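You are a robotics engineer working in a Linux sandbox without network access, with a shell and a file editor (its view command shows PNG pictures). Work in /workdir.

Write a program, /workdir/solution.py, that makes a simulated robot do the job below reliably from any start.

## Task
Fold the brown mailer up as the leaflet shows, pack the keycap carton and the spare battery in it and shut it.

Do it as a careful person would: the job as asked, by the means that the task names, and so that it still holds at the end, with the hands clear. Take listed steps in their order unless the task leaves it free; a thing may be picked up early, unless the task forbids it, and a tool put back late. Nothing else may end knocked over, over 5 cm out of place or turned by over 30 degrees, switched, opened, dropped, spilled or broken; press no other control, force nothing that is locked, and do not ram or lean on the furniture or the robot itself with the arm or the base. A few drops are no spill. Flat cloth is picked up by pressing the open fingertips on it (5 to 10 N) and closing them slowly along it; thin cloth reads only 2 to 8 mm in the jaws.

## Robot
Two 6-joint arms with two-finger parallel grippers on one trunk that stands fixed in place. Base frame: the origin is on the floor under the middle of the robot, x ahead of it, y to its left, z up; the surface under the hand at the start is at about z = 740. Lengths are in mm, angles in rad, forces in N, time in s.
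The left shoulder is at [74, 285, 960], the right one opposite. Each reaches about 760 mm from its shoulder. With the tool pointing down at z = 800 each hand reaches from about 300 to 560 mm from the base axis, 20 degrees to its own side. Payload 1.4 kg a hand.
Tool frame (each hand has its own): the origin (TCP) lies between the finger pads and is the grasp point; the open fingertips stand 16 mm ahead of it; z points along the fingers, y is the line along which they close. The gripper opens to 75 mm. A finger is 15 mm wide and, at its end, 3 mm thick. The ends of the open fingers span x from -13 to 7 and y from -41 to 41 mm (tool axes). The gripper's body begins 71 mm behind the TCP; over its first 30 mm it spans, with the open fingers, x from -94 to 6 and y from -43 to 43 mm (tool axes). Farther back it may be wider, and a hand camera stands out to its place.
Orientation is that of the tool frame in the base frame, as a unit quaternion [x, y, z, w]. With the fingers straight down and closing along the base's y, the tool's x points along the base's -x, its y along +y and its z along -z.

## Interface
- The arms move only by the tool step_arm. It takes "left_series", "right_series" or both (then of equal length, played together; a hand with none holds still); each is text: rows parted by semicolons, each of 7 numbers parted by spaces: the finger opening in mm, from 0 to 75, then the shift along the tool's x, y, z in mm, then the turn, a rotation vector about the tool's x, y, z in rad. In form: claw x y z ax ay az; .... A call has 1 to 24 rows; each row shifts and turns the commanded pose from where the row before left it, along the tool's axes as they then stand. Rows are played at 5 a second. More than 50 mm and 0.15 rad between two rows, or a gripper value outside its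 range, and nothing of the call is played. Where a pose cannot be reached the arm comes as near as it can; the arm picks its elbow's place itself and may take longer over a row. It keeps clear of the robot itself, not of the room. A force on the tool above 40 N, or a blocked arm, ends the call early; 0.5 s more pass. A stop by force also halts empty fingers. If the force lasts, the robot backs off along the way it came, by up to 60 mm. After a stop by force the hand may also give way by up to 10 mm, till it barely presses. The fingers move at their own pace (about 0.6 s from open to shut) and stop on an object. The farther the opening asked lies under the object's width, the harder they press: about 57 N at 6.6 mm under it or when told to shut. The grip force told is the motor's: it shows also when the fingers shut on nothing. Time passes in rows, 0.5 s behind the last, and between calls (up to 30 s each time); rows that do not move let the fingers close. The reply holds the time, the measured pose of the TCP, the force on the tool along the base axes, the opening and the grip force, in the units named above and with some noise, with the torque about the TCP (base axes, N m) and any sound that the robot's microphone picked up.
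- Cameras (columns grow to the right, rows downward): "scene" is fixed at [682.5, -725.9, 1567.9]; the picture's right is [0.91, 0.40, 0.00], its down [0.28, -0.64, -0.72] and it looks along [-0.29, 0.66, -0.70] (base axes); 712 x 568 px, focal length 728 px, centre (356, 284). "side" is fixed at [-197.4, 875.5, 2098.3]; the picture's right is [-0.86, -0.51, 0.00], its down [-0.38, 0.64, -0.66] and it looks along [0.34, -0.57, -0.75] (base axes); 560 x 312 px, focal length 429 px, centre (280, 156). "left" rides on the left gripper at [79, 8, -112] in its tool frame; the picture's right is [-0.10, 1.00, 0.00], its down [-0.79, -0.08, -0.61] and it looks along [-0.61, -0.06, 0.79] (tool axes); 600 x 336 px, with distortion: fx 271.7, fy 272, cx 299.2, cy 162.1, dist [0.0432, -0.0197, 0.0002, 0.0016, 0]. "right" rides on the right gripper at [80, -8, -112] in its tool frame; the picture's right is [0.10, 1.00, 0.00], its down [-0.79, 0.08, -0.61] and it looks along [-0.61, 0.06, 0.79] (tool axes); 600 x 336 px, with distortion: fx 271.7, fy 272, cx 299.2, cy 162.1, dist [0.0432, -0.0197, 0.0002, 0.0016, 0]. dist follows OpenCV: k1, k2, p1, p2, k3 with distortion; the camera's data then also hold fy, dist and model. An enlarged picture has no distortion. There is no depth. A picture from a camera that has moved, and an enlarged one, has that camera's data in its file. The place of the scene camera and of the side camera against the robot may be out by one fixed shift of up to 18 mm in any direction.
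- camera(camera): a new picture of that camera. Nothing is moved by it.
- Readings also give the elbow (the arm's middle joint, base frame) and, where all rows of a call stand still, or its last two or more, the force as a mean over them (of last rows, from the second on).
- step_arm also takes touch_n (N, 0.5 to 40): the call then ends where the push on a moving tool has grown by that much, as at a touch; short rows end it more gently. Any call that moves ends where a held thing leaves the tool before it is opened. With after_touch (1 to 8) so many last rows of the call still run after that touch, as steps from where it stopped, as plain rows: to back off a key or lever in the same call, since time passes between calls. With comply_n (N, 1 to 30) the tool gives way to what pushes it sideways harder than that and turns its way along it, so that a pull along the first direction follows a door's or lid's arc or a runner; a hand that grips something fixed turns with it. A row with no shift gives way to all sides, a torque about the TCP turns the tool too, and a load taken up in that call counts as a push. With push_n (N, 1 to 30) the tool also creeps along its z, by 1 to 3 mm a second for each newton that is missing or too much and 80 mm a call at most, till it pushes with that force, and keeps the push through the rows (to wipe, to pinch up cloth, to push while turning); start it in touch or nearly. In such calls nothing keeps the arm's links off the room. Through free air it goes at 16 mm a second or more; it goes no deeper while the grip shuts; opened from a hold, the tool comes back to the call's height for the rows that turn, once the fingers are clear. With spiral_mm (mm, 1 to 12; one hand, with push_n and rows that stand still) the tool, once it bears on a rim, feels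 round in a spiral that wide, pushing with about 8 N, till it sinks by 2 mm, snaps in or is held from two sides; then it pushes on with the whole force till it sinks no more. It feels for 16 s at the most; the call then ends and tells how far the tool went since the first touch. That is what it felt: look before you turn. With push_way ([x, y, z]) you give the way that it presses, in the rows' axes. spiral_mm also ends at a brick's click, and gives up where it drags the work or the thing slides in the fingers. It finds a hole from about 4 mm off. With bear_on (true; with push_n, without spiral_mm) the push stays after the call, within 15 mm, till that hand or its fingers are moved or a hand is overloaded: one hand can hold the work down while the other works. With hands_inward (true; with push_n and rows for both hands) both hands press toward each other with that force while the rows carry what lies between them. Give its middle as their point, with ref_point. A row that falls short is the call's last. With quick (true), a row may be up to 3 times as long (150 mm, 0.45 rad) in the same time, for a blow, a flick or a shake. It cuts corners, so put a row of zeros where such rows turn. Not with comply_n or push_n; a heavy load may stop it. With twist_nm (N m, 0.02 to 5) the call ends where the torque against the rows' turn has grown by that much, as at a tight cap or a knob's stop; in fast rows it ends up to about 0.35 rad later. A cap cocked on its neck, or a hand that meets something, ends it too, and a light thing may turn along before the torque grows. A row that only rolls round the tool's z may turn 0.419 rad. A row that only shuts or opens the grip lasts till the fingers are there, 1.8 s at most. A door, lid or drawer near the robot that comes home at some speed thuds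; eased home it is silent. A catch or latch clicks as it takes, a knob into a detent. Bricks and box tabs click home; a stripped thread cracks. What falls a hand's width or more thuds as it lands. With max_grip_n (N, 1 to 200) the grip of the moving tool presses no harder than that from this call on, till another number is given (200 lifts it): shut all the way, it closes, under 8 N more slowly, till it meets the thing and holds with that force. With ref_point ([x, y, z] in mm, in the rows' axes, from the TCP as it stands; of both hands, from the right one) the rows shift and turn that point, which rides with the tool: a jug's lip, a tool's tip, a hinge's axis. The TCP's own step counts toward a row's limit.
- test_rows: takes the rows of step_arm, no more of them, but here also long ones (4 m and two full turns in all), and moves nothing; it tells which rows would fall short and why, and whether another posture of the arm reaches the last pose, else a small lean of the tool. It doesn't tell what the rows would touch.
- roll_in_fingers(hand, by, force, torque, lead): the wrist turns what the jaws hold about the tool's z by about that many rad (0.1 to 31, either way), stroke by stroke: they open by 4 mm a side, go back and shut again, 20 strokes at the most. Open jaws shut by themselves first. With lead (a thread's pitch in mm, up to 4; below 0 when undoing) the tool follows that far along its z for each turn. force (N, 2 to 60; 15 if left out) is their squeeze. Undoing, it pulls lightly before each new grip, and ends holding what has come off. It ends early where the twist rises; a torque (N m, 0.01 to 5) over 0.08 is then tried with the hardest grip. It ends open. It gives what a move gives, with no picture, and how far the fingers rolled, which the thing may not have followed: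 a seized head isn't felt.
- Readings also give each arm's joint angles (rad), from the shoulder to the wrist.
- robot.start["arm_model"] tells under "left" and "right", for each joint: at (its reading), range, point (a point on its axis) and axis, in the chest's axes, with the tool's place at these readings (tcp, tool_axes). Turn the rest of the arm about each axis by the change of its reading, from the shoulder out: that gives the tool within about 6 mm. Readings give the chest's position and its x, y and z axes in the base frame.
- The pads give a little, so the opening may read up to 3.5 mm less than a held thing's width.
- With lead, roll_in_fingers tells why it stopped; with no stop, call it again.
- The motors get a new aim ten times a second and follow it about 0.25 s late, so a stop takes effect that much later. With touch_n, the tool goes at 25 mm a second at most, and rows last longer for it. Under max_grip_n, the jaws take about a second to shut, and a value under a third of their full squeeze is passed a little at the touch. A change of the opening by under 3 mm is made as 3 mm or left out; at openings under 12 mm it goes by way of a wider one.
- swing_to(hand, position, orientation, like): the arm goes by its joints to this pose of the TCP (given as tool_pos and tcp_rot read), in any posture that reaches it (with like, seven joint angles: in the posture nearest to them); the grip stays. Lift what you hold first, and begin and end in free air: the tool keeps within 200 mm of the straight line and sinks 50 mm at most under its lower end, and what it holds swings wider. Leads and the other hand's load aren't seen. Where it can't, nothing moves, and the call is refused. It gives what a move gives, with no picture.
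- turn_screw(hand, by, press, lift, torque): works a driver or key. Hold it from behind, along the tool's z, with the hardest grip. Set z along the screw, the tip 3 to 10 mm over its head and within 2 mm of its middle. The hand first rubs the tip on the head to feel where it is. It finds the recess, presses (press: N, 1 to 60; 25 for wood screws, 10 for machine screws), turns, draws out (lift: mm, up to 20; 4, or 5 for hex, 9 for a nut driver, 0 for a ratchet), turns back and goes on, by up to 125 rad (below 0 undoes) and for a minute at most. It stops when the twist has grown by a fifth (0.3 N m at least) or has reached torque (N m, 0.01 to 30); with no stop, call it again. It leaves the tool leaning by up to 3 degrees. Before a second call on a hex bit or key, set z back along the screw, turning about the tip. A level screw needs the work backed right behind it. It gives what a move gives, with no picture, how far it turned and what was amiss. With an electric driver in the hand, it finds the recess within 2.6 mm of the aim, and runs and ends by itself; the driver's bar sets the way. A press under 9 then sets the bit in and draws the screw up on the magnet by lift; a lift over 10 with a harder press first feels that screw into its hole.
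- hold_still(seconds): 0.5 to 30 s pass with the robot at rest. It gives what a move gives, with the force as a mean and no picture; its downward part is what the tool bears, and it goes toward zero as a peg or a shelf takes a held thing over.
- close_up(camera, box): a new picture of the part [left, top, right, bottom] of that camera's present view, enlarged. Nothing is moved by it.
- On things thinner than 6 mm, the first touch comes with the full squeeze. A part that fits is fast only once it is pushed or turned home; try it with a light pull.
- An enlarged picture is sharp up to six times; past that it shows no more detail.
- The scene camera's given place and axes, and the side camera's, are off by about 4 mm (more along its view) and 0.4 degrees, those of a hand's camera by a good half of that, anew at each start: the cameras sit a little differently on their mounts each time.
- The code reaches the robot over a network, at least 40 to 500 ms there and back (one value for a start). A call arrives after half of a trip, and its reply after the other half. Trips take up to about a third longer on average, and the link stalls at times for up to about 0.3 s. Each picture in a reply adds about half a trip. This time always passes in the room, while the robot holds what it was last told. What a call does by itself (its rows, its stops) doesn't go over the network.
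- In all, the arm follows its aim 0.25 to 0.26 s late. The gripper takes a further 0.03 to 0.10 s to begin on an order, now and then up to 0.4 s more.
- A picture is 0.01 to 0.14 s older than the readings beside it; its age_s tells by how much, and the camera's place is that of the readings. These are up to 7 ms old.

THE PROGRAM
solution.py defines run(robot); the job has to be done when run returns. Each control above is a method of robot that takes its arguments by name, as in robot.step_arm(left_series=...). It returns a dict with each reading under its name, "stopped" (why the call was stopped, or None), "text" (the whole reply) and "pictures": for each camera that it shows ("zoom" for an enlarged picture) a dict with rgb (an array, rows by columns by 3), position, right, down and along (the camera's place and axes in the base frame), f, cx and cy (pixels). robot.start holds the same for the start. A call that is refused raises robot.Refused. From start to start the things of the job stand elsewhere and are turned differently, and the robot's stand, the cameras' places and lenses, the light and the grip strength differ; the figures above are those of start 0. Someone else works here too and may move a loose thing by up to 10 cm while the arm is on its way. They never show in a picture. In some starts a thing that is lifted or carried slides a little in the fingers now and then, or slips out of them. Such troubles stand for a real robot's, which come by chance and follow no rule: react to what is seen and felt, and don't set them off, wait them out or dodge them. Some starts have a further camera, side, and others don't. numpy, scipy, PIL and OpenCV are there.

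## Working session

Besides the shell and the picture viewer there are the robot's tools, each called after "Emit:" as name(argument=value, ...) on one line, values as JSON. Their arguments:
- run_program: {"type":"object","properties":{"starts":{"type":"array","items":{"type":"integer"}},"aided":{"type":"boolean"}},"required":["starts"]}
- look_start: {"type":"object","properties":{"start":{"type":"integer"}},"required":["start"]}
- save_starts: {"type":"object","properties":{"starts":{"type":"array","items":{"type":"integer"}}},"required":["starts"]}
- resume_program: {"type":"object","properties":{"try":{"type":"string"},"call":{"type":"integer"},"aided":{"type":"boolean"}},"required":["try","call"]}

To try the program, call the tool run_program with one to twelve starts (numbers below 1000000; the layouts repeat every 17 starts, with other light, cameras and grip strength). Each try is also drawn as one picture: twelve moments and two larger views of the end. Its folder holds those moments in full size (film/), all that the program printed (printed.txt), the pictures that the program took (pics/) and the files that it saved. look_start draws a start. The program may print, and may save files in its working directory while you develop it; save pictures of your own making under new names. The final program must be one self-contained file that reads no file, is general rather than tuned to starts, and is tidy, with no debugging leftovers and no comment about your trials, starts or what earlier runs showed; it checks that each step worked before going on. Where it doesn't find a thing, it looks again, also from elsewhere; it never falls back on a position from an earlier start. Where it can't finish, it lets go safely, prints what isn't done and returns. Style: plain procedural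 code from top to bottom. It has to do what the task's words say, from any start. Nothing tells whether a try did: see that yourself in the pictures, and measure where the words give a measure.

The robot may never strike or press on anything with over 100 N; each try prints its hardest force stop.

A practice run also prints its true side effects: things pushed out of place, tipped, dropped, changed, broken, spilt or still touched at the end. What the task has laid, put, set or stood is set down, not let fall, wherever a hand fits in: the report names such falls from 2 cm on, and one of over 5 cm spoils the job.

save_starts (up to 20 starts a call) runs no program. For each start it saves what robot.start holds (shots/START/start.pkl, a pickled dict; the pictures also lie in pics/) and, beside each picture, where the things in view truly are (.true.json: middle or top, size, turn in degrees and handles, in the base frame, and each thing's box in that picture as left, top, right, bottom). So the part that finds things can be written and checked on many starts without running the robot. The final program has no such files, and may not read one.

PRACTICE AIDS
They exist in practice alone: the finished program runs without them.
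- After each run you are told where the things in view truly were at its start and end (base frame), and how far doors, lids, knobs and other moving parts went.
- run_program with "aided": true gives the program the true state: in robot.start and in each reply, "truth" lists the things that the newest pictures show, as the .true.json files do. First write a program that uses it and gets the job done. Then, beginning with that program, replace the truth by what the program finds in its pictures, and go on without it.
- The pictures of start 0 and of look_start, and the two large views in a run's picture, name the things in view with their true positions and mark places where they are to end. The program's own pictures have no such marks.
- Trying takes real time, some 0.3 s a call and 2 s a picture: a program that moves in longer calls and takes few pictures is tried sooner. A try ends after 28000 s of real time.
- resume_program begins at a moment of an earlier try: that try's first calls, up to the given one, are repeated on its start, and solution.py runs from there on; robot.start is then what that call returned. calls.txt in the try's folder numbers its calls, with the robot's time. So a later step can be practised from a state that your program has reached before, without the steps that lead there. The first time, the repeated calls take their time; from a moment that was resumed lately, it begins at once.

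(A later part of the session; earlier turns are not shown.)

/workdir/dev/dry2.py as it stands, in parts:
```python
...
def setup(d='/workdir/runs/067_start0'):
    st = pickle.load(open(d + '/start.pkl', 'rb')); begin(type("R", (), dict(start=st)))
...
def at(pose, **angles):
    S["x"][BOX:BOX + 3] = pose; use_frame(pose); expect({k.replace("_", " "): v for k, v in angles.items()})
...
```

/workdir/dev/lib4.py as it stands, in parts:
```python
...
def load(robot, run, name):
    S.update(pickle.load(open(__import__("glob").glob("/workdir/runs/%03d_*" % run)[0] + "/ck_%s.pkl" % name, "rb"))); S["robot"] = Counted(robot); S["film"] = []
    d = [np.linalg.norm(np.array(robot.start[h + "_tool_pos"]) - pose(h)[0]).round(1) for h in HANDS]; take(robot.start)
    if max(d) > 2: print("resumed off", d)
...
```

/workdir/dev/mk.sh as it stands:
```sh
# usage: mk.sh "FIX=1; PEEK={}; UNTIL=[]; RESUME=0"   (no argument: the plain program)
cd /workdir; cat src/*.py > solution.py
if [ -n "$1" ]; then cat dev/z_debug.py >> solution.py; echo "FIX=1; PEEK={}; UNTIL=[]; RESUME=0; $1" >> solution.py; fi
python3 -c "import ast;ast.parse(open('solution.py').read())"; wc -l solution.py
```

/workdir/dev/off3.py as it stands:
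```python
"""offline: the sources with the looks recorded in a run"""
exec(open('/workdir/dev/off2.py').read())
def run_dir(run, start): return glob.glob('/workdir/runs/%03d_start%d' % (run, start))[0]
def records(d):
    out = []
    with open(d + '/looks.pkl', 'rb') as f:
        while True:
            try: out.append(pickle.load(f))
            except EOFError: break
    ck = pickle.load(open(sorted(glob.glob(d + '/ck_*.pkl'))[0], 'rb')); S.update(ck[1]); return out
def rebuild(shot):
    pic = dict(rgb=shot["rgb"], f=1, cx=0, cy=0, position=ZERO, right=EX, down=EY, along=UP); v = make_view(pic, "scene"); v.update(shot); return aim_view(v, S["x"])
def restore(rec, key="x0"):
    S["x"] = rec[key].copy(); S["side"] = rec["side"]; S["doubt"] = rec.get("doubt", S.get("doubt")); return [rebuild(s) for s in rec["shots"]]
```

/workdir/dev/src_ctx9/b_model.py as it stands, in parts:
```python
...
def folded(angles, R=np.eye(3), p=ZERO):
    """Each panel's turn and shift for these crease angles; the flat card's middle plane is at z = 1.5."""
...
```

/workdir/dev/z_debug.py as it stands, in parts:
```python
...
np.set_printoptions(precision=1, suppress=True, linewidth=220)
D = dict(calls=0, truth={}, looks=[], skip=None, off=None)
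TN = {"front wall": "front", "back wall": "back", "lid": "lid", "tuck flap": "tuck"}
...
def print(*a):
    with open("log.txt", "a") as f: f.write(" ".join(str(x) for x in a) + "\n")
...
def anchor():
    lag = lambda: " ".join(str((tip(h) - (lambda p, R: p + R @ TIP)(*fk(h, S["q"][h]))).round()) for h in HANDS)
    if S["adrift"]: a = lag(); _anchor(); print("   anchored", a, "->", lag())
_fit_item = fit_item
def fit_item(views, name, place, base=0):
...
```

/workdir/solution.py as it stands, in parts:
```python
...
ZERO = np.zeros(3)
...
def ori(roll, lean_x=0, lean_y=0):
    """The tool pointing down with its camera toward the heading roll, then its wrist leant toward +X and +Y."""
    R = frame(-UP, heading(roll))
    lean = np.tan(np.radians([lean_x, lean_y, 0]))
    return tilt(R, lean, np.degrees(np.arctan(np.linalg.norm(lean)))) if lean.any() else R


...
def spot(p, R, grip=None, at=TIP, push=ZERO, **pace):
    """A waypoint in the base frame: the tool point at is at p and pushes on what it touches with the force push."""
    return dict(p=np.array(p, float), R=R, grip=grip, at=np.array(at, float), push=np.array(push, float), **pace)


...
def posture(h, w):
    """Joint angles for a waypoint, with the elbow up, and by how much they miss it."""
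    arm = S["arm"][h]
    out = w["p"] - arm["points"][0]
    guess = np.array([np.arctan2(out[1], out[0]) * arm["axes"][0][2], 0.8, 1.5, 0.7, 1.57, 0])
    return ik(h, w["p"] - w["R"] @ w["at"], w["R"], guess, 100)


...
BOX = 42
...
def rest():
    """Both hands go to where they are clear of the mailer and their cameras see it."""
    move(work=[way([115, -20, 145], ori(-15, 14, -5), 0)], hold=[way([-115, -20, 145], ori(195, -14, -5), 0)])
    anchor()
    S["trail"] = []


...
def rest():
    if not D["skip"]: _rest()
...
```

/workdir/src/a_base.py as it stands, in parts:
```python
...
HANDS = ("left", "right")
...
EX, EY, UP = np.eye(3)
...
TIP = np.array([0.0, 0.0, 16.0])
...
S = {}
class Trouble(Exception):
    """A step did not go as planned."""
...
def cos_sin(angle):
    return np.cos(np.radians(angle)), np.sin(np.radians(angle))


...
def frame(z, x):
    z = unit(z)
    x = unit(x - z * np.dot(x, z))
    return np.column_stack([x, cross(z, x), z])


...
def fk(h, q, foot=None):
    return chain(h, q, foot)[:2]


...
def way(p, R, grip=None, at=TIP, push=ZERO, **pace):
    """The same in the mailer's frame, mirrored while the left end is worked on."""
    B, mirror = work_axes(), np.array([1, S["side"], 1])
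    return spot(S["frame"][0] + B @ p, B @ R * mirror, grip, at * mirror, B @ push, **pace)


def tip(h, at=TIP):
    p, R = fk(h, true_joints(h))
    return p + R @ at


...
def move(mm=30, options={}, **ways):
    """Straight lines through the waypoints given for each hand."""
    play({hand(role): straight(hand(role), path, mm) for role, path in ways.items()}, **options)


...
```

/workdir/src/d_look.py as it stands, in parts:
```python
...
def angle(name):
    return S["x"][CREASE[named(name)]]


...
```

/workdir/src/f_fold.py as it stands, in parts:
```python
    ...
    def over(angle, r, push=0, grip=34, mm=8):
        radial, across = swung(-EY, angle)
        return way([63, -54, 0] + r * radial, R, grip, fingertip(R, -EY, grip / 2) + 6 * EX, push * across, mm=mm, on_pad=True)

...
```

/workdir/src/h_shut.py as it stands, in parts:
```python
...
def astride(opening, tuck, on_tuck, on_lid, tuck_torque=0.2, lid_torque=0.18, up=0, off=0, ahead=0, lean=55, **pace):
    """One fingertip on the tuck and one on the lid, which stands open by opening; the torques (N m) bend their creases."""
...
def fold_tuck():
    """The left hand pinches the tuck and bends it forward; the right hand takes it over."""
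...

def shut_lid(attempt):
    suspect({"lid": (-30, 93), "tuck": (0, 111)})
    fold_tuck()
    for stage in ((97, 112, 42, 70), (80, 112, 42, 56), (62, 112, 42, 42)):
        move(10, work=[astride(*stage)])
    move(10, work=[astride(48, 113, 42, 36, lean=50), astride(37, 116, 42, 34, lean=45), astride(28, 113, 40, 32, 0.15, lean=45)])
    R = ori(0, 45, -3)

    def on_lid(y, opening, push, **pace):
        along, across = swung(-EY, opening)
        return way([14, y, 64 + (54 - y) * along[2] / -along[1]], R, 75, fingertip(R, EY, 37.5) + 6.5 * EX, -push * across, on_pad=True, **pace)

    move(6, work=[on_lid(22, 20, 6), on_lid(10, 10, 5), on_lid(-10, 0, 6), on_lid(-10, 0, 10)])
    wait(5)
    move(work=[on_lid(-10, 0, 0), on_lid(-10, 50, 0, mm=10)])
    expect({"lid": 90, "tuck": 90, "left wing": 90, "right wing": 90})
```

```bash
cd /workdir && cut -c1-260 runs/075_start5/log.txt
```

```text
resumed handle battery pack 334 miss 2.9
== handle battery pack #334 t718
  item0 #336 locate:1260 battery [374.  330.7   0. ] clar 0.79 err [ 3.9 -1.  -0.2] z 9 tilt 0 
  item1 #346 pack:1367 battery [393.4  35.4  -3. ] clar 0.70 err [ 2.3 -2.2 -2.2] z 83 tilt 9 
  item2 #353 pack:1374 battery [394.6  36.   -1. ] clar 0.38 err [-0.5 -2.7 -0.2] z 12 tilt 0 
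   anchored [-4.  1. -3.] [-3. -1. -5.] -> [-1. -0. -2.] [-2. -1. -5.]
Traceback (most recent call last):
  File "solution.py", line 1681, in run
    try: _run(robot)
         ~~~~^^^^^^^
  File "solution.py", line 1568, in run
    do_job()
    ~~~~~~^^
  File "solution.py", line 1559, in do_job
    handle(name, pack, packed)
    ~~~~~~^^^^^^^^^^^^^^^^^^^^
  File "solution.py", line 1664, in g
    r = f(*a, **k)
  File "solution.py", line 1328, in handle
    look()
    ~~~~^^
  File "solution.py", line 1605, in look
    def look(): return logged_look(None)
                       ~~~~~~~~~~~^^^^^^
  File "solution.py", line 1621, in logged_look
    if abs(e) > 3 or abs(a - D.setdefault("last", {}).get(n, 0)) > 2 or n in map(named, ranges): s += " %s=%.0f%s" % (SH(n), a, "(%+.0f)" % e if abs(e) > 1.5 else ""); D["last"][n] = a
                                                                                                                                                                        ~^^^^^^^^
KeyError: 'last'

  peek4 #363 end box [ 0 -1] +0 Rinner=86 Rtop=93 Router=90 Lbe=90 Rfe=90 Rbe=90 Linner=85 Ltop=94 Louter=90 Lfe=90 | H -116 -21 140 (0 0 1) W 114 -21 143 (-0.3 0.2 0.3) g0
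done t758 calls 363 real 50
```

```bash
cd /workdir && python3 - <<'E'
def sub(path, old, new, count=1):
    s=open(path).read(); assert old in s, (path, old); open(path,'w').write(s.replace(old,new,count))
sub('dev/z_debug.py','skip=None, off=None)','skip=None, off=None, last={})')
sub('dev/z_debug.py','''print("   anchored", a, "->", lag())''','''print("   anchored", a, "->", lag())
    elif max(np.linalg.norm(tip(h) - (lambda p, R: p + R @ TIP)(*fk(h, S["q"][h]))) for h in HANDS) > 4.5: print("   lag", lag())''')
E
bash dev/mk.sh 'PEEK={k:("work",) for k in ("fold_wing",)}; PEEK.update(fold_tuck=("left",), shut_lid=("left",)); UNTIL=[]; RESUME=74'
```

```text
1685 solution.py
```

Emit:
resume_program(try="074_start5", call=334, aided=true)

```text
start 5: the program ran to its end; ended at 889 s after 100 calls; force stops 0; side effects: none; picture: runs/076_start5/film.png
truly, at the start (base frame, mm): brown mailer middle [495.0, 5.0, 741.0], turned 118.0 degrees; keycap carton middle [457.0, -424.0, 748.0], turned -98.0 degrees; brown mailer inside top [491.0, 3.0, 743.0], turned 118.0 degrees; spare battery middle [529.0, 231.0, 749.0], turned -106.0 degrees; brown mailer tuck flap middle [277.0, -111.0, 741.0], turned to -0.0 degrees (shut 90.0, open 0.0); brown mailer lid middle [347.0, -74.0, 741.0], turned to -0.0 degrees (shut 90.0, open 0.0); brown mailer left lid wing middle [394.0, -162.0, 741.0], turned to 0.0 degrees (shut 90.0, open 0.0); brown mailer right lid wing middle [300.0, 14.0, 741.0], turned to 0.0 degrees (shut 90.0, open 0.0); brown mailer back wall middle [420.0, -35.0, 741.0], turned to -0.0 degrees (shut 90.0, open 0.0); brown mailer left back ear middle [473.0, -130.0, 741.0], turned to 0.0 degrees (shut 90.0, open 0.0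); brown mailer right back ear middle [370.0, 62.0, 741.0], turned to 0.0 degrees (shut 90.0, open 0.0); brown mailer left outer wall middle [551.0, -100.0, 741.0], turned to -0.0 degrees (shut 90.0, open 0.0); brown mailer right inner wall middle [407.0, 169.0, 741.0], turned to 0.0 degrees (shut 90.0, open 0.0); brown mailer left wall top middle [567.0, -129.0, 741.0], turned to 0.0 degrees (shut 90.0, open 0.0); pass stamp middle [0.0, 690.0, 889.0], turned 0.0 degrees; brown mailer left inner wall middle [583.0, -159.0, 741.0], turned to 0.0 degrees (shut 90.0, open 0.0)
truly, at the end (base frame, mm): brown mailer middle [405.0, -14.0, 741.0], turned -93.0 degrees; keycap carton middle [410.0, -38.0, 751.0], turned 87.0 degrees; brown mailer inside top [409.0, -14.0, 743.0], turned -93.0 degrees; spare battery middle [415.0, 37.0, 752.0], turned 179.0 degrees; brown mailer right lid wing middle [457.0, -95.0, 860.0], turned to 86.4 degrees (shut 90.0, open 0.0); brown mailer left lid wing middle [464.0, 61.0, 860.0], turned to 87.6 degrees (shut 90.0, open 0.0); brown mailer right wall top middle [401.0, -99.0, 802.0], turned to 93.1 degrees (shut 90.0, open 0.0); brown mailer left wall top middle [410.0, 71.0, 802.0], turned to 93.8 degrees (shut 90.0, open 0.0); brown mailer right outer wall middle [401.0, -102.0, 772.0], turned to 89.6 degrees (shut 90.0, open 0.0); brown mailer left outer wall middle [410.0, 75.0, 772.0], turned to 89.6 degrees (shut 90.0, open 0.0); brown mailer right front ear middle [371.0, -97.0, 770.0], turned to 89.5 degrees (shut 90.0, open 0.0); brown mailer right inner wall middle [401.0, -95.0, 772.0], turned to 86.2 degrees (shut 90.0, open 0.0); brown mailer left front ear middle [380.0, 73.0, 770.0], turned to 89.5 degrees (shut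 90.0, open 0.0); brown mailer left inner wall middle [409.0, 68.0, 772.0], turned to 85.5 degrees (shut 90.0, open 0.0); brown mailer left back ear middle [440.0, 70.0, 771.0], turned to 89.5 degrees (shut 90.0, open 0.0); brown mailer lid middle [481.0, -17.0, 850.0], turned to -23.9 degrees (shut 90.0, open 0.0)
truly, parts that move: brown mailer tuck flap turns from 90 (shut) to 0 (open) degrees: -0 at the start, -1 to -0 on the way, -0.9 at the end; brown mailer lid turns from 90 (shut) to 0 (open) degrees: -0 at the start, -24 to -0 on the way, -23.9 at the end; brown mailer left lid wing turns from 90 (shut) to 0 (open) degrees: 0 at the start, 0 to 155.8 on the way, 87.6 at the end; brown mailer right lid wing turns from 90 (shut) to 0 (open) degrees: 0 at the start, 0 to 153.6 on the way, 86.4 at the end; brown mailer back wall turns from 90 (shut) to 0 (open) degrees: -0 at the start, -0 to 90.8 on the way, 89.9 at the end; brown mailer left back ear turns from 90 (shut) to 0 (open) degrees: 0 at the start, 0 to 89.5 on the way, 89.5 at the end; brown mailer right back ear turns from 90 (shut) to 0 (open) degrees: 0 at the start, 0 to 89.5 on the way, 89.5 at the end; brown mailer left outer wall turns from 90 (shut) to 0 (open) degrees: -0 at the start, -0 to 89.6 on the way, 89.6 at the end
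```

```bash
cd /workdir && cut -c1-260 runs/076_start5/log.txt
```

```text
resumed handle battery pack 334 miss 2.9
== handle battery pack #334 t718
  item0 #336 locate:1260 battery [374.  330.7   0. ] clar 0.80 err [ 3.9 -1.  -0.2] z 9 tilt 0 
  item1 #346 pack:1367 battery [389.1  36.9   0. ] clar 0.59 err [-2.  -1.7  0.8] z 79 tilt 10 
  item2 #356 pack:1374 battery [400.  36.  -1.] clar 0.38 err [-0.1 -1.7 -0.2] z 12 tilt 0 
   anchored [-3. -1. -2.] [-0. -2. -6.] -> [-1.  0. -2.] [-0. -0. -4.]
 look3 #363 t762 handle:1328 sh0.76 0.5s box [393 -12 267] moved [2 0 0] err [1.4 0.9 0. ] Rinner=86(+4) Rtop=93(-3) Router=90 Lbe=90 lid=-23 Rfe=90 Linner=85(+5) Ltop=94(-4) Louter=90 Lfe=90
== handle carton pack #363 t762
  item4 #365 locate:1260 carton [ 444.7 -423.3   82. ] clar 0.97 err [ 1.6  0.  -0.2] z 8 tilt 0 
  item5 #375 pack:1367 carton [386.6 -37.5  88. ] clar 0.67 err [-1.5  2.9  0.8] z 86 tilt 1 
  item6 #383 pack:1374 carton [392.8 -34.7  88. ] clar 0.65 err [-1.3  2.7 -0.2] z 11 tilt 0 
 look7 #388 t808 handle:1328 sh0.77 0.5s box [392 -13 267] moved [-1  0  0] err [0.7 0.6 0. ] Rinner=86(+4) Rtop=93(-3) Linner=85(+5) Ltop=94(-4)
== achieve fold the lid's wing R #388 t808
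  peek8 #390 fold_wing:1400 box [ 1 -1] -0 back=90 front=90 | H -0 -5 25 (1 1 -17) W 202 -2 128 (-0.1 -0.2 -0.1) g50
  peek9 #392 fold_wing:1401 box [ 1 -1] -0 | H -2 -7 24 (1 0 -17) W 123 88 92 (-0.2 0.4 0.2) g50
  peek10 #394 fold_wing:1402 box [ 0 -1] -0 Rwing=55 | H -1 -6 25 (4 1 -18) W 99 40 113 (-1.7 -1.0 1.4) g50
  peek11 #396 fold_wing:1405 box [ 1 -1] -0 Rwing=154 | H -2 -5 24 (2 -0 -18) W 19 55 120 (0.3 -0.6 0.7) g35
  peek12 #399 fold_wing:1408 box [ 1 -1] -0 Rwing=86 | H -0 -6 24 (0 0 -18) W 77 24 133 (-0.6 -0.0 -0.4) g63
  peek13 #401 fold_wing:1409 box [ 1 -1] -0 | H -0 -6 24 (0 0 -18) W 167 40 159 (-0.9 0.5 -0.2) g63
  peek14 #403 fold_wing:1410 box [ 1 -1] -0 | H -7 -10 94 (-0 0 -0) W 202 -2 128 (-0.2 -0.0 -0.5) g0
 look15 #407 t844 achieve:1536 sh0.76 0.9s box [392 -13 267] moved [0 0 0] err [ 0.7  0.6 -0.1] Rinner=86(+4) Rtop=93(-3) lid=-24 Linner=85(+5) Ltop=94(-4) Rwing=86
== achieve fold the lid's wing L #407 t844
  peek16 #409 fold_wing:1400 box [-1 -1] +0 Rbe=90 | H -1 -8 25 (1 1 -19) W 201 -2 129 (-0.2 -0.0 -0.6) g50
  peek17 #411 fold_wing:1401 box [-1 -1] +0 | H -2 -7 25 (1 1 -19) W 121 89 94 (0.5 -0.4 0.1) g50
  peek18 #413 fold_wing:1402 box [-1 -1] +0 Lwing=53 | H -1 -7 27 (5 2 -20) W 98 41 114 (-1.5 -1.5 1.5) g50
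  peek19 #415 fold_wing:1405 box [-1 -1] +0 Lwing=156 | H -2 -6 25 (2 1 -19) W 21 57 123 (-1.3 -0.0 -0.1) g33
  peek20 #418 fold_wing:1408 box [-1 -1] +0 Lwing=88 | H -1 -7 25 (0 1 -19) W 75 24 132 (0.5 -0.6 -0.1) g63
  peek21 #420 fold_wing:1409 box [-1 -1] +0 | H -1 -7 25 (1 1 -19) W 166 42 160 (-0.5 0.4 0.0) g63
  peek22 #422 fold_wing:1410 box [-1 -1] +0 | H -7 -8 93 (-0 0 0) W 200 -3 129 (0.0 0.1 0.0) g0
 look23 #426 t879 achieve:1536 sh0.78 0.9s box [392 -13 267] moved [0 0 0] err [ 0.7  0.4 -0.1] Rinner=86(+4) Lwing=88 Rtop=93(-3) lid=-24 Linner=86(+5) Ltop=94(-4)
== achieve shut the lid L #426 t879
shut the lid: the left arm cannot reach
 look24 #431 t884 achieve:1536 sh0.78 1.0s box [392 -13 267] moved [0 0 0] err [ 0.8  0.4 -0.1] Rinner=86(+4) Rtop=93(-3) lid=-24(-2) Linner=86(+5) Ltop=94(-4)
Not finished: could not shut the lid
  peek25 #434 end box [ 0 -1] +0 | H -115 -18 147 (0 0 -1) W 116 -21 145 (-0.0 -0.0 -0.1) g0
done t884 calls 434 real 176
```

```bash
cd /workdir && cat dev/t4.py | head -120
```

```text
exec(open('/workdir/dev/dry2.py').read())
A, B = eval(sys.argv[1]) if len(sys.argv) > 1 else ([338, -60, -95], [378, 0, -90])
setup(); at(A); rest(); go(raise_front, 0); go(raise_back, 0); at(B); rest()
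for S["side"] in (1, -1): go(fold_ears, 0)
expect({"front": 70, "back": 70})
for S["side"] in (1, -1): go(build_side, 0); expect({"outer": 51, "top": 52, "inner": 62}); go(build_side, 1)
S["support"] = S["room"] = np.full((180, 300), 500.)
gap = lambda h: 2; held = lambda n: True
photograph = lambda c: None
def fit_item(v, n, p, b=0): return (np.array(p, float) if abs(p[2]) < 400 else np.r_[p[:2], 0 if n == "battery" else 90]), 1
S["battery"], S["carton"] = np.array([370, 330, 0.]), np.array([370, -330, 0.])
S["locked"] = {"left inner"}
for n, S["side"] in zip(ITEMS, (-1, 1)): go(pack, n)
for S["side"] in (1, -1): go(fold_wing, 0)
go(shut_lid, 0); print(D)
```

```bash
cd /workdir && cat dev/dry2.py; python3 dev/t4.py 2>&1 | tail -30
```

```text
"""dry run of the sources: reach, joint limits and clearances"""
import sys, glob, pickle
src = "".join(open(f).read() for f in sorted(glob.glob('/workdir/src/*.py'))); exec(compile(src, 'solution.py', 'exec'))
_c = open('/workdir/dev/clear.py').read(); _c = _c[:_c.index('def check(')].replace("fk(h, q, True)", "chain(h, q)").replace("[.3, .5, .1]", "np.array([.3, .5, .1])"); exec(_c)
np.set_printoptions(precision=1, suppress=True, linewidth=200)
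FREE = 20; ALL = False
def setup(d='/workdir/runs/067_start0'):
    st = pickle.load(open(d + '/start.pkl', 'rb')); begin(type("R", (), dict(start=st)))
def play(Q, **kw):
    n = max(len(s) for s in Q.values()); lim = {}; near = {}; gp = cg = (999, 0); dqm = (0, 0, ''); zmin = xmin = 999
    tree, N = scene_tree({k: round(S["x"][i]) for k, i in CREASE.items()}); bp, bR = np.r_[S["x"][BOX:BOX + 2], TABLE], turn(UP, S["x"][BOX + 2])
    for k in range(n):
        for h, st in Q.items():
            q, dq, g, F = st[min(k, len(st) - 1)]; S["q"][h] = q; S["push"][h] = F; S["grip"][h] = g; S["sent"][h] = q + dq
        if k % 2 and k < n - 1: continue
        X = {}; C = {}
        for h in HANDS:
            q = S["q"][h]; Xw, back = arm_pts(h, q, 2 * round(S["grip"][h] / 2)); X[h] = (Xw - bp) @ bR; C[h] = arm_pts(h, S["sent"][h], 2 * round(S["grip"][h] / 2))[0]
            if h not in Q: continue
            dqm = max(dqm, (np.degrees(np.abs(S["sent"][h] - q).max()), np.degrees(np.linalg.norm(rotvec(fk(h, q)[1] @ fk(h, S["sent"][h])[1].T))), h[0]))
            L = S["arm"][h]["limits"]; qs = S["sent"][h]; m = np.minimum(qs - L[:, 0], L[:, 1] - qs); lim[h] = min(lim.get(h, (9, 0)), (m.min(), m.argmin()))
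            zmin = min(zmin, X[h][back > 80, 2].min()); low = C[h][C[h][:, 2] < 915]; xmin = min(xmin, low[:, 0].min() if len(low) else 999)
            if tree:
                d, i = tree.query(X[h][back > FREE], distance_upper_bound=16); ok = np.isfinite(d)
                for p in set(N[i[ok]]): key = h[0] + ":" + p.replace(" ", ""); near[key] = min(near.get(key, (99,)), (d[ok][N[i[ok]] == p].min() - 1.5, k))
        gp = min(gp, (cKDTree(X["left"]).query(X["right"], distance_upper_bound=80)[0].min(), k)); cg = min(cg, (cKDTree(C["left"]).query(C["right"], distance_upper_bound=80)[0].min(), k))
    f = sys._getframe(2)
    t = " ".join(filter(None, [" ".join("%s-lim%.2f(j%d)" % (h[0], *v) for h, v in lim.items() if v[0] < .1), "gap%.0f@%d" % gp if gp[0] < 25 else "", "CMD%.0f@%d" % cg if cg[0] < 25 else "", "dq%.1f/%.1f%s" % dqm if dqm[0] > 11 else "", "z%.0f" % zmin if zmin < 20 else "", "x%.0f" % xmin if xmin < 180 else "", " ".join("%s %.0f@%d" % (k, *v) for k, v in sorted(near.items(), key=lambda t: t[1]) if v[0] < 6)]))
    if t or ALL: print("  %s:%d rows %d" % (f.f_code.co_name, f.f_lineno, n), t)
    D["rows"] += n + 3
D = dict(rows=0)
def look(): use_frame(S["x"][BOX:BOX + 3])
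def glance(r): pass
def wait(s): pass
def true_joints(h): return S["q"].get(h, read_joints(h))
def at(pose, **angles):
    S["x"][BOX:BOX + 3] = pose; use_frame(pose); expect({k.replace("_", " "): v for k, v in angles.items()})
def go(f, *a):
    print(f.__name__, S["side"])
    try: f(*a)
    except Trouble as t: print("  TROUBLE", t, [(x.name, x.lineno) for x in __import__("traceback").extract_tb(t.__traceback__)][1:3])
    rest()
  build_side:1208 rows 8 r:rightinner -1@4
pack -1
  locate:1258 rows 11 x171
  settle:311 rows 2 l:leftinner 6@1
  settle:311 rows 1 l:leftinner 6@0
  set_down:1299 rows 3 l:leftinner 4@2
  set_down:1302 rows 10 l:leftinner -1@6
pack 1
fold_wing 1
  braced:1397 rows 14 r:rightwing -0@2
  braced:1397 rows 15 r:rightwing -1@10 r:tuck -1@12 r:lid -1@12
  braced:1397 rows 7 r:rightwing -1@2 r:lid 1@0 r:tuck 2@0
  fold_wing:1409 rows 5 r:rightwing -0@0
fold_wing -1
  braced:1397 rows 14 l:leftwing -0@2
  braced:1397 rows 15 l:leftwing -1@10 l:tuck -1@12 l:lid -1@12
  braced:1397 rows 7 l:leftwing -1@2 l:lid 1@0 l:tuck 2@0
  fold_wing:1409 rows 5 l:leftwing -0@0
shut_lid -1
  fold_tuck:1444 rows 16 l:tuck 0@15
  fold_tuck:1445 rows 8 l:tuck 3@0
  fold_tuck:1450 rows 10 r:tuck -1@9
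  fold_tuck:1451 rows 5 r:lid -1@4 r:tuck -1@4
  fold_tuck:1453 rows 2 r:tuck -1@1 r:rightwing 0@1 r:lid 3@0
  shut_lid:1461 rows 3 r:tuck -0@0 r:rightwing -0@0
  shut_lid:1461 rows 3 r:rightwing -1@0
  shut_lid:1461 rows 4 r:rightwing -1@3
  shut_lid:1462 rows 8 r:rightwing -1@4
  shut_lid:1469 rows 9 r:rightwing 2@0
{'rows': 2137}
```

```bash
cd /workdir && cat > dev/t11.py <<'E'
"""reach scan: which steps fail for which poses of the mailer"""
exec(open('/workdir/dev/dry2.py').read())
import traceback, itertools
W = {}
def play(Q, **kw):
    f = sys._getframe(2)
    for h, st in Q.items():
        L = S["arm"][h]["limits"]
        for q, dq, g, F in st:
            m = np.minimum(q + dq - L[:, 0], L[:, 1] - q - dq); W["m"] = min(W["m"], (round(m.min(), 2), "%s j%d %s:%d" % (h[0], m.argmin(), f.f_code.co_name, f.f_lineno)))
        S["q"][h], S["grip"][h], S["push"][h] = q, g, F
gap = lambda h: 2
def trial(f, pose, side, **angles):
    S["x"][BOX + 3:] = 0; S["side"] = side; W["m"] = (9, ""); at(pose, **angles)
    for h, s in zip(HANDS, (-1, 1)): S["q"][h] = posture(h, spot([350, -115 * s, 885], ori(-105 if s > 0 else 105)))[0]; S["push"][h] = ZERO
    try: rest(); f(0); return "" if W["m"][0] > 0.02 else "lim %s %s" % W["m"]
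    except Trouble as t: return "%s %s" % (str(t)[4:9], [x.lineno for x in traceback.extract_tb(t.__traceback__)][1:-2])
setup()
if __name__ == "__main__":
  for f, sides in eval(sys.argv[1]):
    for side in sides:
      for lid in (-15, -26):
        for x, y, yaw in [(378, 0, -90), (360, 0, -90), (392, 0, -90), (405, 0, -90), (378, 25, -90), (378, -25, -90), (378, 0, -96), (378, 0, -84), (392, -13, -93), (392, 13, -87)]:
            r = trial(f, [x, y, yaw], side, front=86, back=84 if f in (fold_ears, build_side) else 90, lid=lid)
            if r: print(f.__name__, side, lid, (x, y, yaw), r)
E
python3 dev/t11.py "[(shut_lid,[-1]),(fold_wing,[1,-1]),(build_side,[1,-1]),(fold_ears,[1,-1])]"; grep -n "def fold_tuck" solution.py; python3 -c "
import pickle;np=__import__('numpy')
s=pickle.load(open('/workdir/runs/067_start0/start.pkl','rb'));print(np.round(s['arm_model']['left']['range'],2))"
```

```text
shut_lid -1 -15 (378, 0, -90) lim 0.0 l j3 fold_tuck:1452
shut_lid -1 -15 (360, 0, -90) left  [1459, 1452]
shut_lid -1 -15 (392, 0, -90) lim 0.02 l j3 fold_tuck:1452
shut_lid -1 -15 (378, 25, -90) left  [1459, 1452]
shut_lid -1 -15 (378, 0, -96) lim 0.0 l j3 fold_tuck:1452
shut_lid -1 -15 (378, 0, -84) lim 0.0 l j3 fold_tuck:1452
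shut_lid -1 -15 (392, 13, -87) lim 0.0 l j3 fold_tuck:1452
shut_lid -1 -26 (378, 0, -90) left  [1459, 1444]
shut_lid -1 -26 (360, 0, -90) left  [1459, 1444]
shut_lid -1 -26 (392, 0, -90) left  [1459, 1444]
shut_lid -1 -26 (405, 0, -90) left  [1459, 1444]
shut_lid -1 -26 (378, 25, -90) left  [1459, 1444]
shut_lid -1 -26 (378, -25, -90) left  [1459, 1444]
shut_lid -1 -26 (378, 0, -96) left  [1459, 1444]
shut_lid -1 -26 (392, -13, -93) left  [1459, 1444]
shut_lid -1 -26 (392, 13, -87) left  [1459, 1444]
fold_ears 1 -15 (378, 0, -84) lim 0.01 r j3 fold_ears:1101
fold_ears 1 -15 (392, 13, -87) lim 0.02 r j3 fold_ears:1101
fold_ears 1 -26 (378, 0, -84) lim 0.01 r j3 fold_ears:1101
fold_ears 1 -26 (392, 13, -87) lim 0.02 r j3 fold_ears:1101
fold_ears -1 -15 (378, 0, -96) lim 0.01 l j3 fold_ears:1101
fold_ears -1 -15 (392, -13, -93) lim 0.02 l j3 fold_ears:1101
fold_ears -1 -26 (378, 0, -96) lim 0.01 l j3 fold_ears:1101
fold_ears -1 -26 (392, -13, -93) lim 0.02 l j3 fold_ears:1101
1428:def fold_tuck():
[[-2.58  3.02]
 [-1.54  2.06]
 [ 0.    0.  ]
 [ 0.03  3.05]
 [-1.54  1.54]
 [ 0.03  3.11]
 [-2.06  2.06]]
```

```bash
cd /workdir && python3 - <<'E'
s=open('src/h_shut.py').read()
a=s.index('def fold_tuck('); b=s.index('def shut_lid')
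s=s[:a]+'''def fold_tuck():
    """The left hand pinches the tuck and bends it forward; the right hand takes it over."""
    (c, s), now, wide = cos_sin(48), 90 - angle("lid"), 111
    square, first = frame([-s, -c, 0], np.array([c, -s, 0])), max(8, now - 100)

    def pinch(opening, tuck, grip, down=0, back=0, out=0, r=33, **pace):
        poses = folded(dict(back=90, lid=90 - opening, tuck=tuck))
        Q, t = poses["tuck"]
        at = TIP + square.T @ (out * square[:, 2] - r * EY)
        return way(Q @ [27, 220, 1.5] + t, Q @ square, grip, at, poses["lid"][0] @ [0, -down, -back], **pace)

    S["side"] = -1
    reach = [way([150, -10, 170], ori(0, 40, -10), 50), pinch(now, first + 9, 50, out=80), pinch(now, first, 50, mm=15)]
    close = [pinch(now, first, 0, rows=5), pinch(now, first, 0, rows=3)]
    bend = [pinch(now, first + 17, 0, 6, 1.5, rows=4), pinch(wide - 2, 60, 0, 6, 1.5, rows=6), pinch(wide, 97, 0, 6, 1.5, rows=6)]
    ease = [pinch(wide, 97, 0, 2, rows=5)]
    leave = [pinch(wide, 97, 18, rows=4), pinch(wide, 95, 18, r=65, out=12, mm=12), pinch(wide, 78, 18, r=68, out=40)]
    move(left=reach, right=[way([-200, 0, 200], ori(180, -40, -10), 50)])
    move(left=close)
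    if not 1 < gap("left") < 4:
        raise Trouble("the tuck is not between the fingers")
    move(left=bend)
    S["side"] = 1
    move(right=[astride(wide, 97, 44, 100, 0, 0, 50, 16, 15), astride(wide, 97, 44, 100, 0, 0, 35, 16), astride(wide, 97, 44, 100, 0, 0, 10, 16, mm=15)])
    move(right=[astride(wide, 100, 44, 92, 0.17, 0, off=12, rows=5)], left=ease)
    move(left=leave)
    move(8, right=[astride(109, 112, 42, 78, lid_torque=0, off=2)])
    move(left=[way([-200, -10, 120], ori(180, -40, -10), 75)])


'''+s[b:]
open('src/h_shut.py','w').write(s)
E
python3 dev/t11.py "[(shut_lid,[-1])]"; python3 dev/t4.py 2>&1 | tail -13
```

```text
  fold_wing:1409 rows 5 l:leftwing -0@0
shut_lid -1
  fold_tuck:1445 rows 16 l:tuck 1@15
  fold_tuck:1446 rows 8 l:tuck 5@0
  fold_tuck:1451 rows 10 r:tuck 0@9
  fold_tuck:1452 rows 5 r:tuck -1@4 r:lid 2@4
  fold_tuck:1454 rows 2 r:tuck -1@1 r:rightwing 0@1 r:lid 5@0
  shut_lid:1462 rows 3 r:tuck -0@0 r:rightwing -0@0
  shut_lid:1462 rows 3 r:rightwing -1@0
  shut_lid:1462 rows 4 r:rightwing -1@3
  shut_lid:1463 rows 8 r:rightwing -1@4
  shut_lid:1470 rows 9 r:rightwing 2@0
{'rows': 2137}
```

```bash
cd /workdir && bash dev/mk.sh 'PEEK=dict(fold_tuck=("left","scene"), shut_lid=("left","scene")); UNTIL=[]; RESUME=76'; cat dev/v.py
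```

```text
1686 solution.py
"""v.py run start index... : the pictures of those records, with the estimate drawn in if an index ends with +"""
exec(open('/workdir/dev/off3.py').read())
ims = []; R = None; a = sys.argv[1:]; run = int(a.pop(0))
for t in a:
    if t.endswith(":"): R = records(run_dir(run, int(t[:-1]))); continue
    t, _, pick = t.partition("/"); rec = R[int(t.rstrip("+"))]; V = restore(rec, "x")
    if pick: V = [V[int(c)] for c in pick]
    for v in V[-3:]:
        im = draw(v) if t.endswith("+") else np.ascontiguousarray(v["rgb"][:, :, ::-1]); cv2.putText(im, "%s %s" % (t, rec["tag"]), (5, 20), 0, .6, (0, 255, 255), 2); ims.append(im)
n = len(ims); montage(ims, 1 if n == 1 else 2 if n <= 4 else 3, 700 if n <= 2 else 600 if n <= 4 else 480)
```

Emit:
resume_program(try="076_start5", call=426, aided=true)

```text
start 5: the program ran to its end; ended at 952 s after 50 calls; force stops 0; side effects: spares box right dust is still touched; picture: runs/077_start5/film.png
truly, at the start (base frame, mm): brown mailer middle [495.0, 5.0, 741.0], turned 118.0 degrees; keycap carton middle [457.0, -424.0, 748.0], turned -98.0 degrees; brown mailer inside top [491.0, 3.0, 743.0], turned 118.0 degrees; spare battery middle [529.0, 231.0, 749.0], turned -106.0 degrees; brown mailer tuck flap middle [277.0, -111.0, 741.0], turned to -0.0 degrees (shut 90.0, open 0.0); brown mailer lid middle [347.0, -74.0, 741.0], turned to -0.0 degrees (shut 90.0, open 0.0); brown mailer left lid wing middle [394.0, -162.0, 741.0], turned to 0.0 degrees (shut 90.0, open 0.0); brown mailer right lid wing middle [300.0, 14.0, 741.0], turned to 0.0 degrees (shut 90.0, open 0.0); brown mailer back wall middle [420.0, -35.0, 741.0], turned to -0.0 degrees (shut 90.0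, open 0.0); brown mailer left back ear middle [473.0, -130.0, 741.0], turned to 0.0 degrees (shut 90.0, open 0.0); brown mailer right back ear middle [370.0, 62.0, 741.0], turned to 0.0 degrees (shut 90.0, open 0.0); brown mailer left outer wall middle [551.0, -100.0, 741.0], turned to -0.0 degrees (shut 90.0, open 0.0); brown mailer right inner wall middle [407.0, 169.0, 741.0], turned to 0.0 degrees (shut 90.0, open 0.0); brown mailer left wall top middle [567.0, -129.0, 741.0], turned to 0.0 degrees (shut 90.0, open 0.0); pass stamp middle [0.0, 690.0, 889.0], turned 0.0 degrees; brown mailer left inner wall middle [583.0, -159.0, 741.0], turned to 0.0 degrees (shut 90.0, open 0.0)
truly, at the end (base frame, mm): brown mailer middle [275.0, 46.0, 733.0], turned -170.0 degrees; keycap carton middle [243.0, 38.0, 733.0], turned 11.0 degrees; brown mailer inside top [275.0, 42.0, 735.0], turned -170.0 degrees; spare battery middle [304.0, 50.0, 754.0], turned 100.0 degrees; brown mailer left wall top middle [335.0, 60.0, 818.0], turned to 93.6 degrees (shut 90.0, open 0.0); brown mailer left lid wing middle [316.0, 25.0, 868.0], turned to 89.8 degrees (shut 90.0, open 0.0); brown mailer left outer wall middle [348.0, 61.0, 790.0], turned to 89.6 degrees (shut 90.0, open 0.0); brown mailer left inner wall middle [341.0, 59.0, 788.0], turned to 85.7 degrees (shut 90.0, open 0.0); brown mailer left back ear middle [350.0, 31.0, 789.0], turned to 89.5 degrees (shut 90.0, open 0.0); brown mailer lid middle [247.0, -10.0, 843.0], turned to -4.7 degrees (shut 90.0, open 0.0); brown mailer front wall middle [257.0, 99.0, 759.0], turned to 90.3 degrees (shut 90.0, open 0.0); brown mailer tuck flap middle [222.0, 5.0, 911.0], turned to 45.9 degrees (shut 90.0, open 0.0); brown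 mailer back wall middle [273.0, -7.0, 765.0], turned to 90.9 degrees (shut 90.0, open 0.0); brown mailer right lid wing middle [173.0, 0.0, 820.0], turned to 94.0 degrees (shut 90.0, open 0.0); brown mailer right wall top middle [176.0, 32.0, 764.0], turned to 92.9 degrees (shut 90.0, open 0.0); brown mailer right inner wall middle [189.0, 33.0, 737.0], turned to 86.6 degrees (shut 90.0, open 0.0)
truly, parts that move: brown mailer tuck flap turns from 90 (shut) to 0 (open) degrees: -0 at the start, -1 to 90.2 on the way, 45.9 at the end; brown mailer lid turns from 90 (shut) to 0 (open) degrees: -0 at the start, -24.3 to 4.6 on the way, -4.7 at the end; brown mailer left lid wing turns from 90 (shut) to 0 (open) degrees: 0 at the start, 0 to 155.9 on the way, 89.8 at the end; brown mailer right lid wing turns from 90 (shut) to 0 (open) degrees: 0 at the start, 0 to 155.3 on the way, 94 at the end; brown mailer back wall turns from 90 (shut) to 0 (open) degrees: -0 at the start, -0 to 91.3 on the way, 90.9 at the end; brown mailer left back ear turns from 90 (shut) to 0 (open) degrees: 0 at the start, 0 to 89.5 on the way, 89.5 at the end; brown mailer right back ear turns from 90 (shut) to 0 (open) degrees: 0 at the start, 0 to 89.5 on the way, 89.5 at the end; brown mailer left outer wall turns from 90 (shut) to 0 (open) degrees: -0 at the start, -0 to 89.6 on the way, 89.6 at the end
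```

```bash
cd /workdir && cut -c1-260 runs/077_start5/log.txt
```

```text
resumed achieve shut the lid L 426 miss 2.4
== achieve shut the lid L #426 t881
  peek0 #429 fold_tuck:1445 box [ 2 -1] +0 Rinner=86 Lwing=90 Rtop=93 Router=90 Lbe=90 lid=-24 Linner=86 Ltop=94 back=90 Rwing=90 Louter=90 Lfe=90 | H -201 -0 197 (-0 -0 1) W 28 105 189 (0.4 -0.8 0.3) g50
  peek1 #432 fold_tuck:1446 box [1 7] +0 tuck=6 lid=-17 | H -201 0 197 (-0 -1 1) W 28 101 189 (-0.2 0.5 -0.3) g2
  peek2 #435 fold_tuck:1449 box [-1  7] +1 tuck=90 lid=-14 front=90 | H -201 0 198 (0 -0 -0) W 27 60 176 (-1.5 1.1 -8.0) g2
  peek3 #438 fold_tuck:1451 box [1 7] +1 | H -27 60 175 (2 1 -8) W 26 80 176 (-0.8 0.3 -0.4) g64
  peek4 #441 fold_tuck:1452 box [1 7] +1 | H -28 60 173 (2 1 -3) W 26 80 166 (-0.9 -0.2 -4.7) g61
  peek5 #444 fold_tuck:1453 box [ 0 -2] -3 tuck=46 lid=1 Rfe=90 | H -56 11 210 (-1 -1 0) W 30 79 153 (-0.4 -0.6 -2.6) g61
  peek6 #447 fold_tuck:1454 box [ 0 -3] -4 | H -57 12 211 (1 1 -1) W 36 74 136 (-0.9 -0.6 -2.4) g49
  peek7 #450 fold_tuck:1455 box [ 0 -3] -4 | H -201 -11 120 (0 0 -0) W 35 74 135 (-0.7 -0.7 -2.3) g49
  peek8 #453 shut_lid:1462 box [ -5 -32] -16 lid=-1 Rbe=90 | H -202 -11 120 (1 0 -1) W 26 18 137 (-0.1 -0.4 -0.4) g49
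  peek9 #456 shut_lid:1462 box [-10 -50] -24 | H -202 -11 120 (1 0 -1) W 27 -4 126 (-0.6 -0.1 -0.5) g58
  peek10 #459 shut_lid:1462 box [-15 -65] -30 lid=-4 | H -202 -10 120 (1 0 -1) W 30 -24 104 (-0.6 -0.3 -0.7) g67
  peek11 #462 shut_lid:1463 box [ -31 -101] -51 lid=3 | H -202 -10 120 (1 0 -1) W 33 -44 57 (-0.8 0.1 -2.5) g71
  peek12 #465 shut_lid:1470 box [ -46 -123] -67 TILT 10 lid=-4 | H -202 -10 120 (1 0 -1) W 57 -56 19 (-0.3 0.1 -1.0) g75
  peek13 #469 shut_lid:1472 box [ -53 -134] -77 TILT 19 Rwing=94 | H -202 -9 120 (1 0 -1) W 16 -11 139 (-0.2 -0.0 -0.4) g75
 look14 #473 t945 achieve:1537 sh-0.73 3.2s box [369  83 287] moved [-23  96  20] err [108.   36.8  96.8] TILT 19 FIXBOX Rinner=87(+3) tuck=46(+54)! lid=-5(+93)! Linner=86(+4) Ltop=94(-4) Rwing=94(-4)
Not finished: could not shut the lid
  peek15 #476 end box [0 0] -0 TILT 19 | H -124 -36 145 (0 -0 0) W -72 189 143 (0.4 0.1 0.9) g0
done t945 calls 476 real 112
```

```bash
cd /workdir && python3 dev/v.py 77 5: 2/1 3/1 4/1 5/1
```

```text
(no output)
```

View /workdir/pics/v.png

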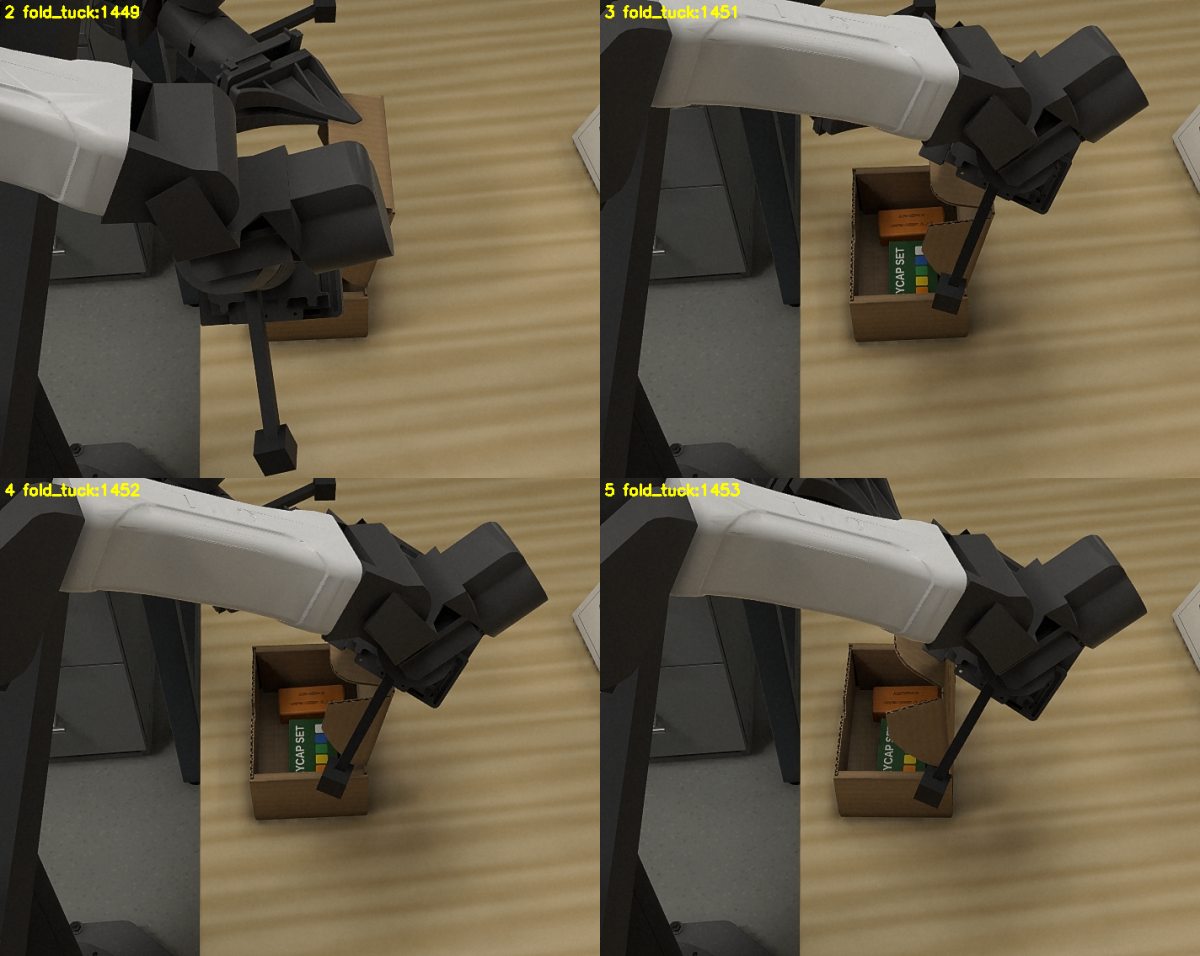

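```bash
cd /workdir && python3 dev/v.py 77 5: 3/0 4/0 5/0 7/0
```

```text
(no output)
```

View /workdir/pics/v.png

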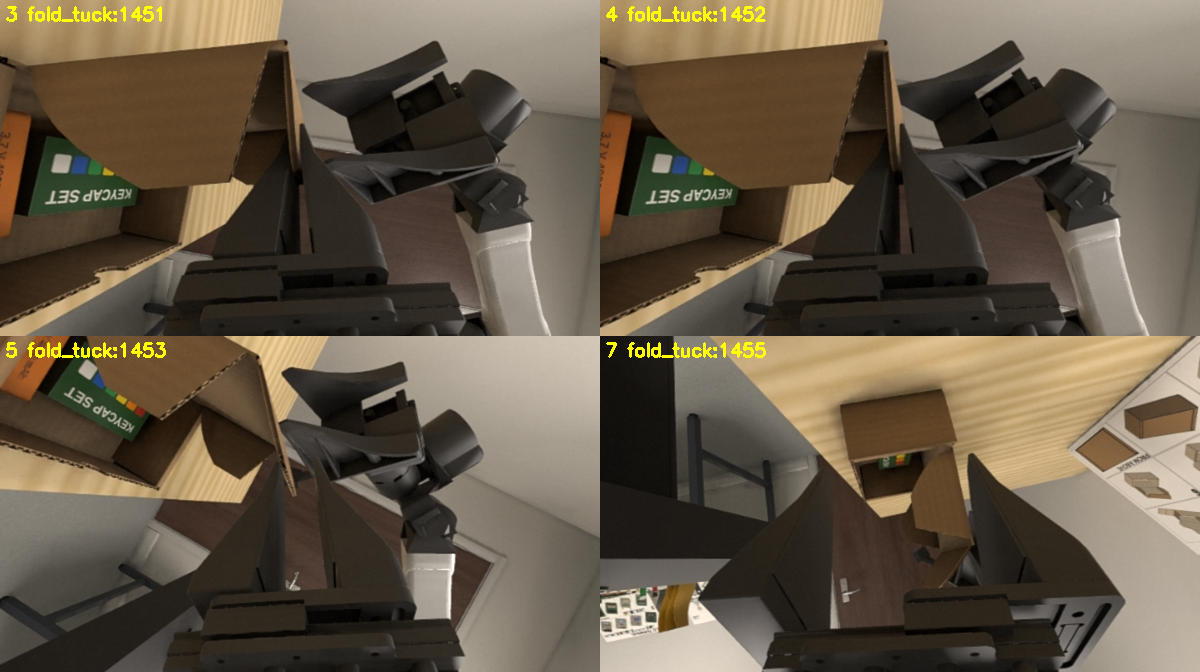

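```bash
cd /workdir && ls dev; ls runs | tr '\n' ' '; grep -l -i "tuck=" runs/*/log.txt runs/*/printed.txt 2>/dev/null | tr '\n' ' '
```

```text
a1.py
a10.py
a11.py
a12.py
a13.py
a14.py
a15.py
a16.py
a17.py
a18.py
a19.py
a2.py
a20.py
a3.py
a4.py
a5.py
a6.py
a7.py
a8.py
a9.py
all.txt
b.sh
box.py
cal0.pkl
ck_back.pkl
ck_back1.pkl
ck_back2.pkl
ck_back3.pkl
ck_front.pkl
clear.py
dry.py
dry2.py
e1.py
e10.py
e11.py
e12.py
e13.py
e14.py
e15.py
e16.py
e17.py
e18.py
e19.py
e2.py
e20.py
e21.py
e22.py
e23.py
e24.py
e25.py
e26.py
e27.py
e28.py
e3.py
e4.py
e5.py
e6.py
e7.py
e8.py
e9.py
lib0.py
lib1.py
lib2.py
lib3.py
lib4.py
mk.sh
off.py
off2.py
off3.py
p.sh
plan.py
show.py
src_ctx9
st0.py
steps.py
steps_old.py
steps_truth.py
t1.py
t10.py
t11.py
t2.py
t3.py
t4.py
t9.py
v.py
var
vis0.py
vis1.py
z_debug.py
002_start16 003_start10 004_start0 005_start0 006_start0 007_start0 008_start6 009_start0 010_start0 011_start0 012_start0 013_start0 014_start0 015_start0 016_start0 017_start0 018_start0 019_start0 020_start0 021_start0 022_start0 023_start0 024_start0 025_start0 026_start0 027_start0 028_start0 029_start0 030_start0 031_start0 032_start0 033_start0 034_start0 035_start0 036_start0 037_start0 038_start0 039_start0 040_start0 041_start0 042_start0 043_start0 044_start0 045_start0 046_start0 047_start0 048_start0 049_start0 050_start0 051_start0 052_start0 053_start0 054_start0 055_start0 056_start0 057_start0 058_start0 059_start0 060_start0 061_start0 062_start0 063_start0 064_start0 065_start0 066_start0 067_start0 067_start1 067_start10 067_start12 067_start13 067_start14 067_start15 067_start2 067_start4 067_start5 067_start7 067_start9 068_start0 068_start5 069_start0 069_start5 070_start5 071_start5 072_start5 073_start5 074_start5 075_start5 076_start5 077_start5 runs/077_start5/log.txt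 runs/033_start0/printed.txt runs/037_start0/printed.txt runs/050_start0/printed.txt runs/060_start0/printed.txt runs/062_start0/printed.txt runs/063_start0/printed.txt runs/064_start0/printed.txt runs/065_start0/printed.txt runs/066_start0/printed.txt 
```

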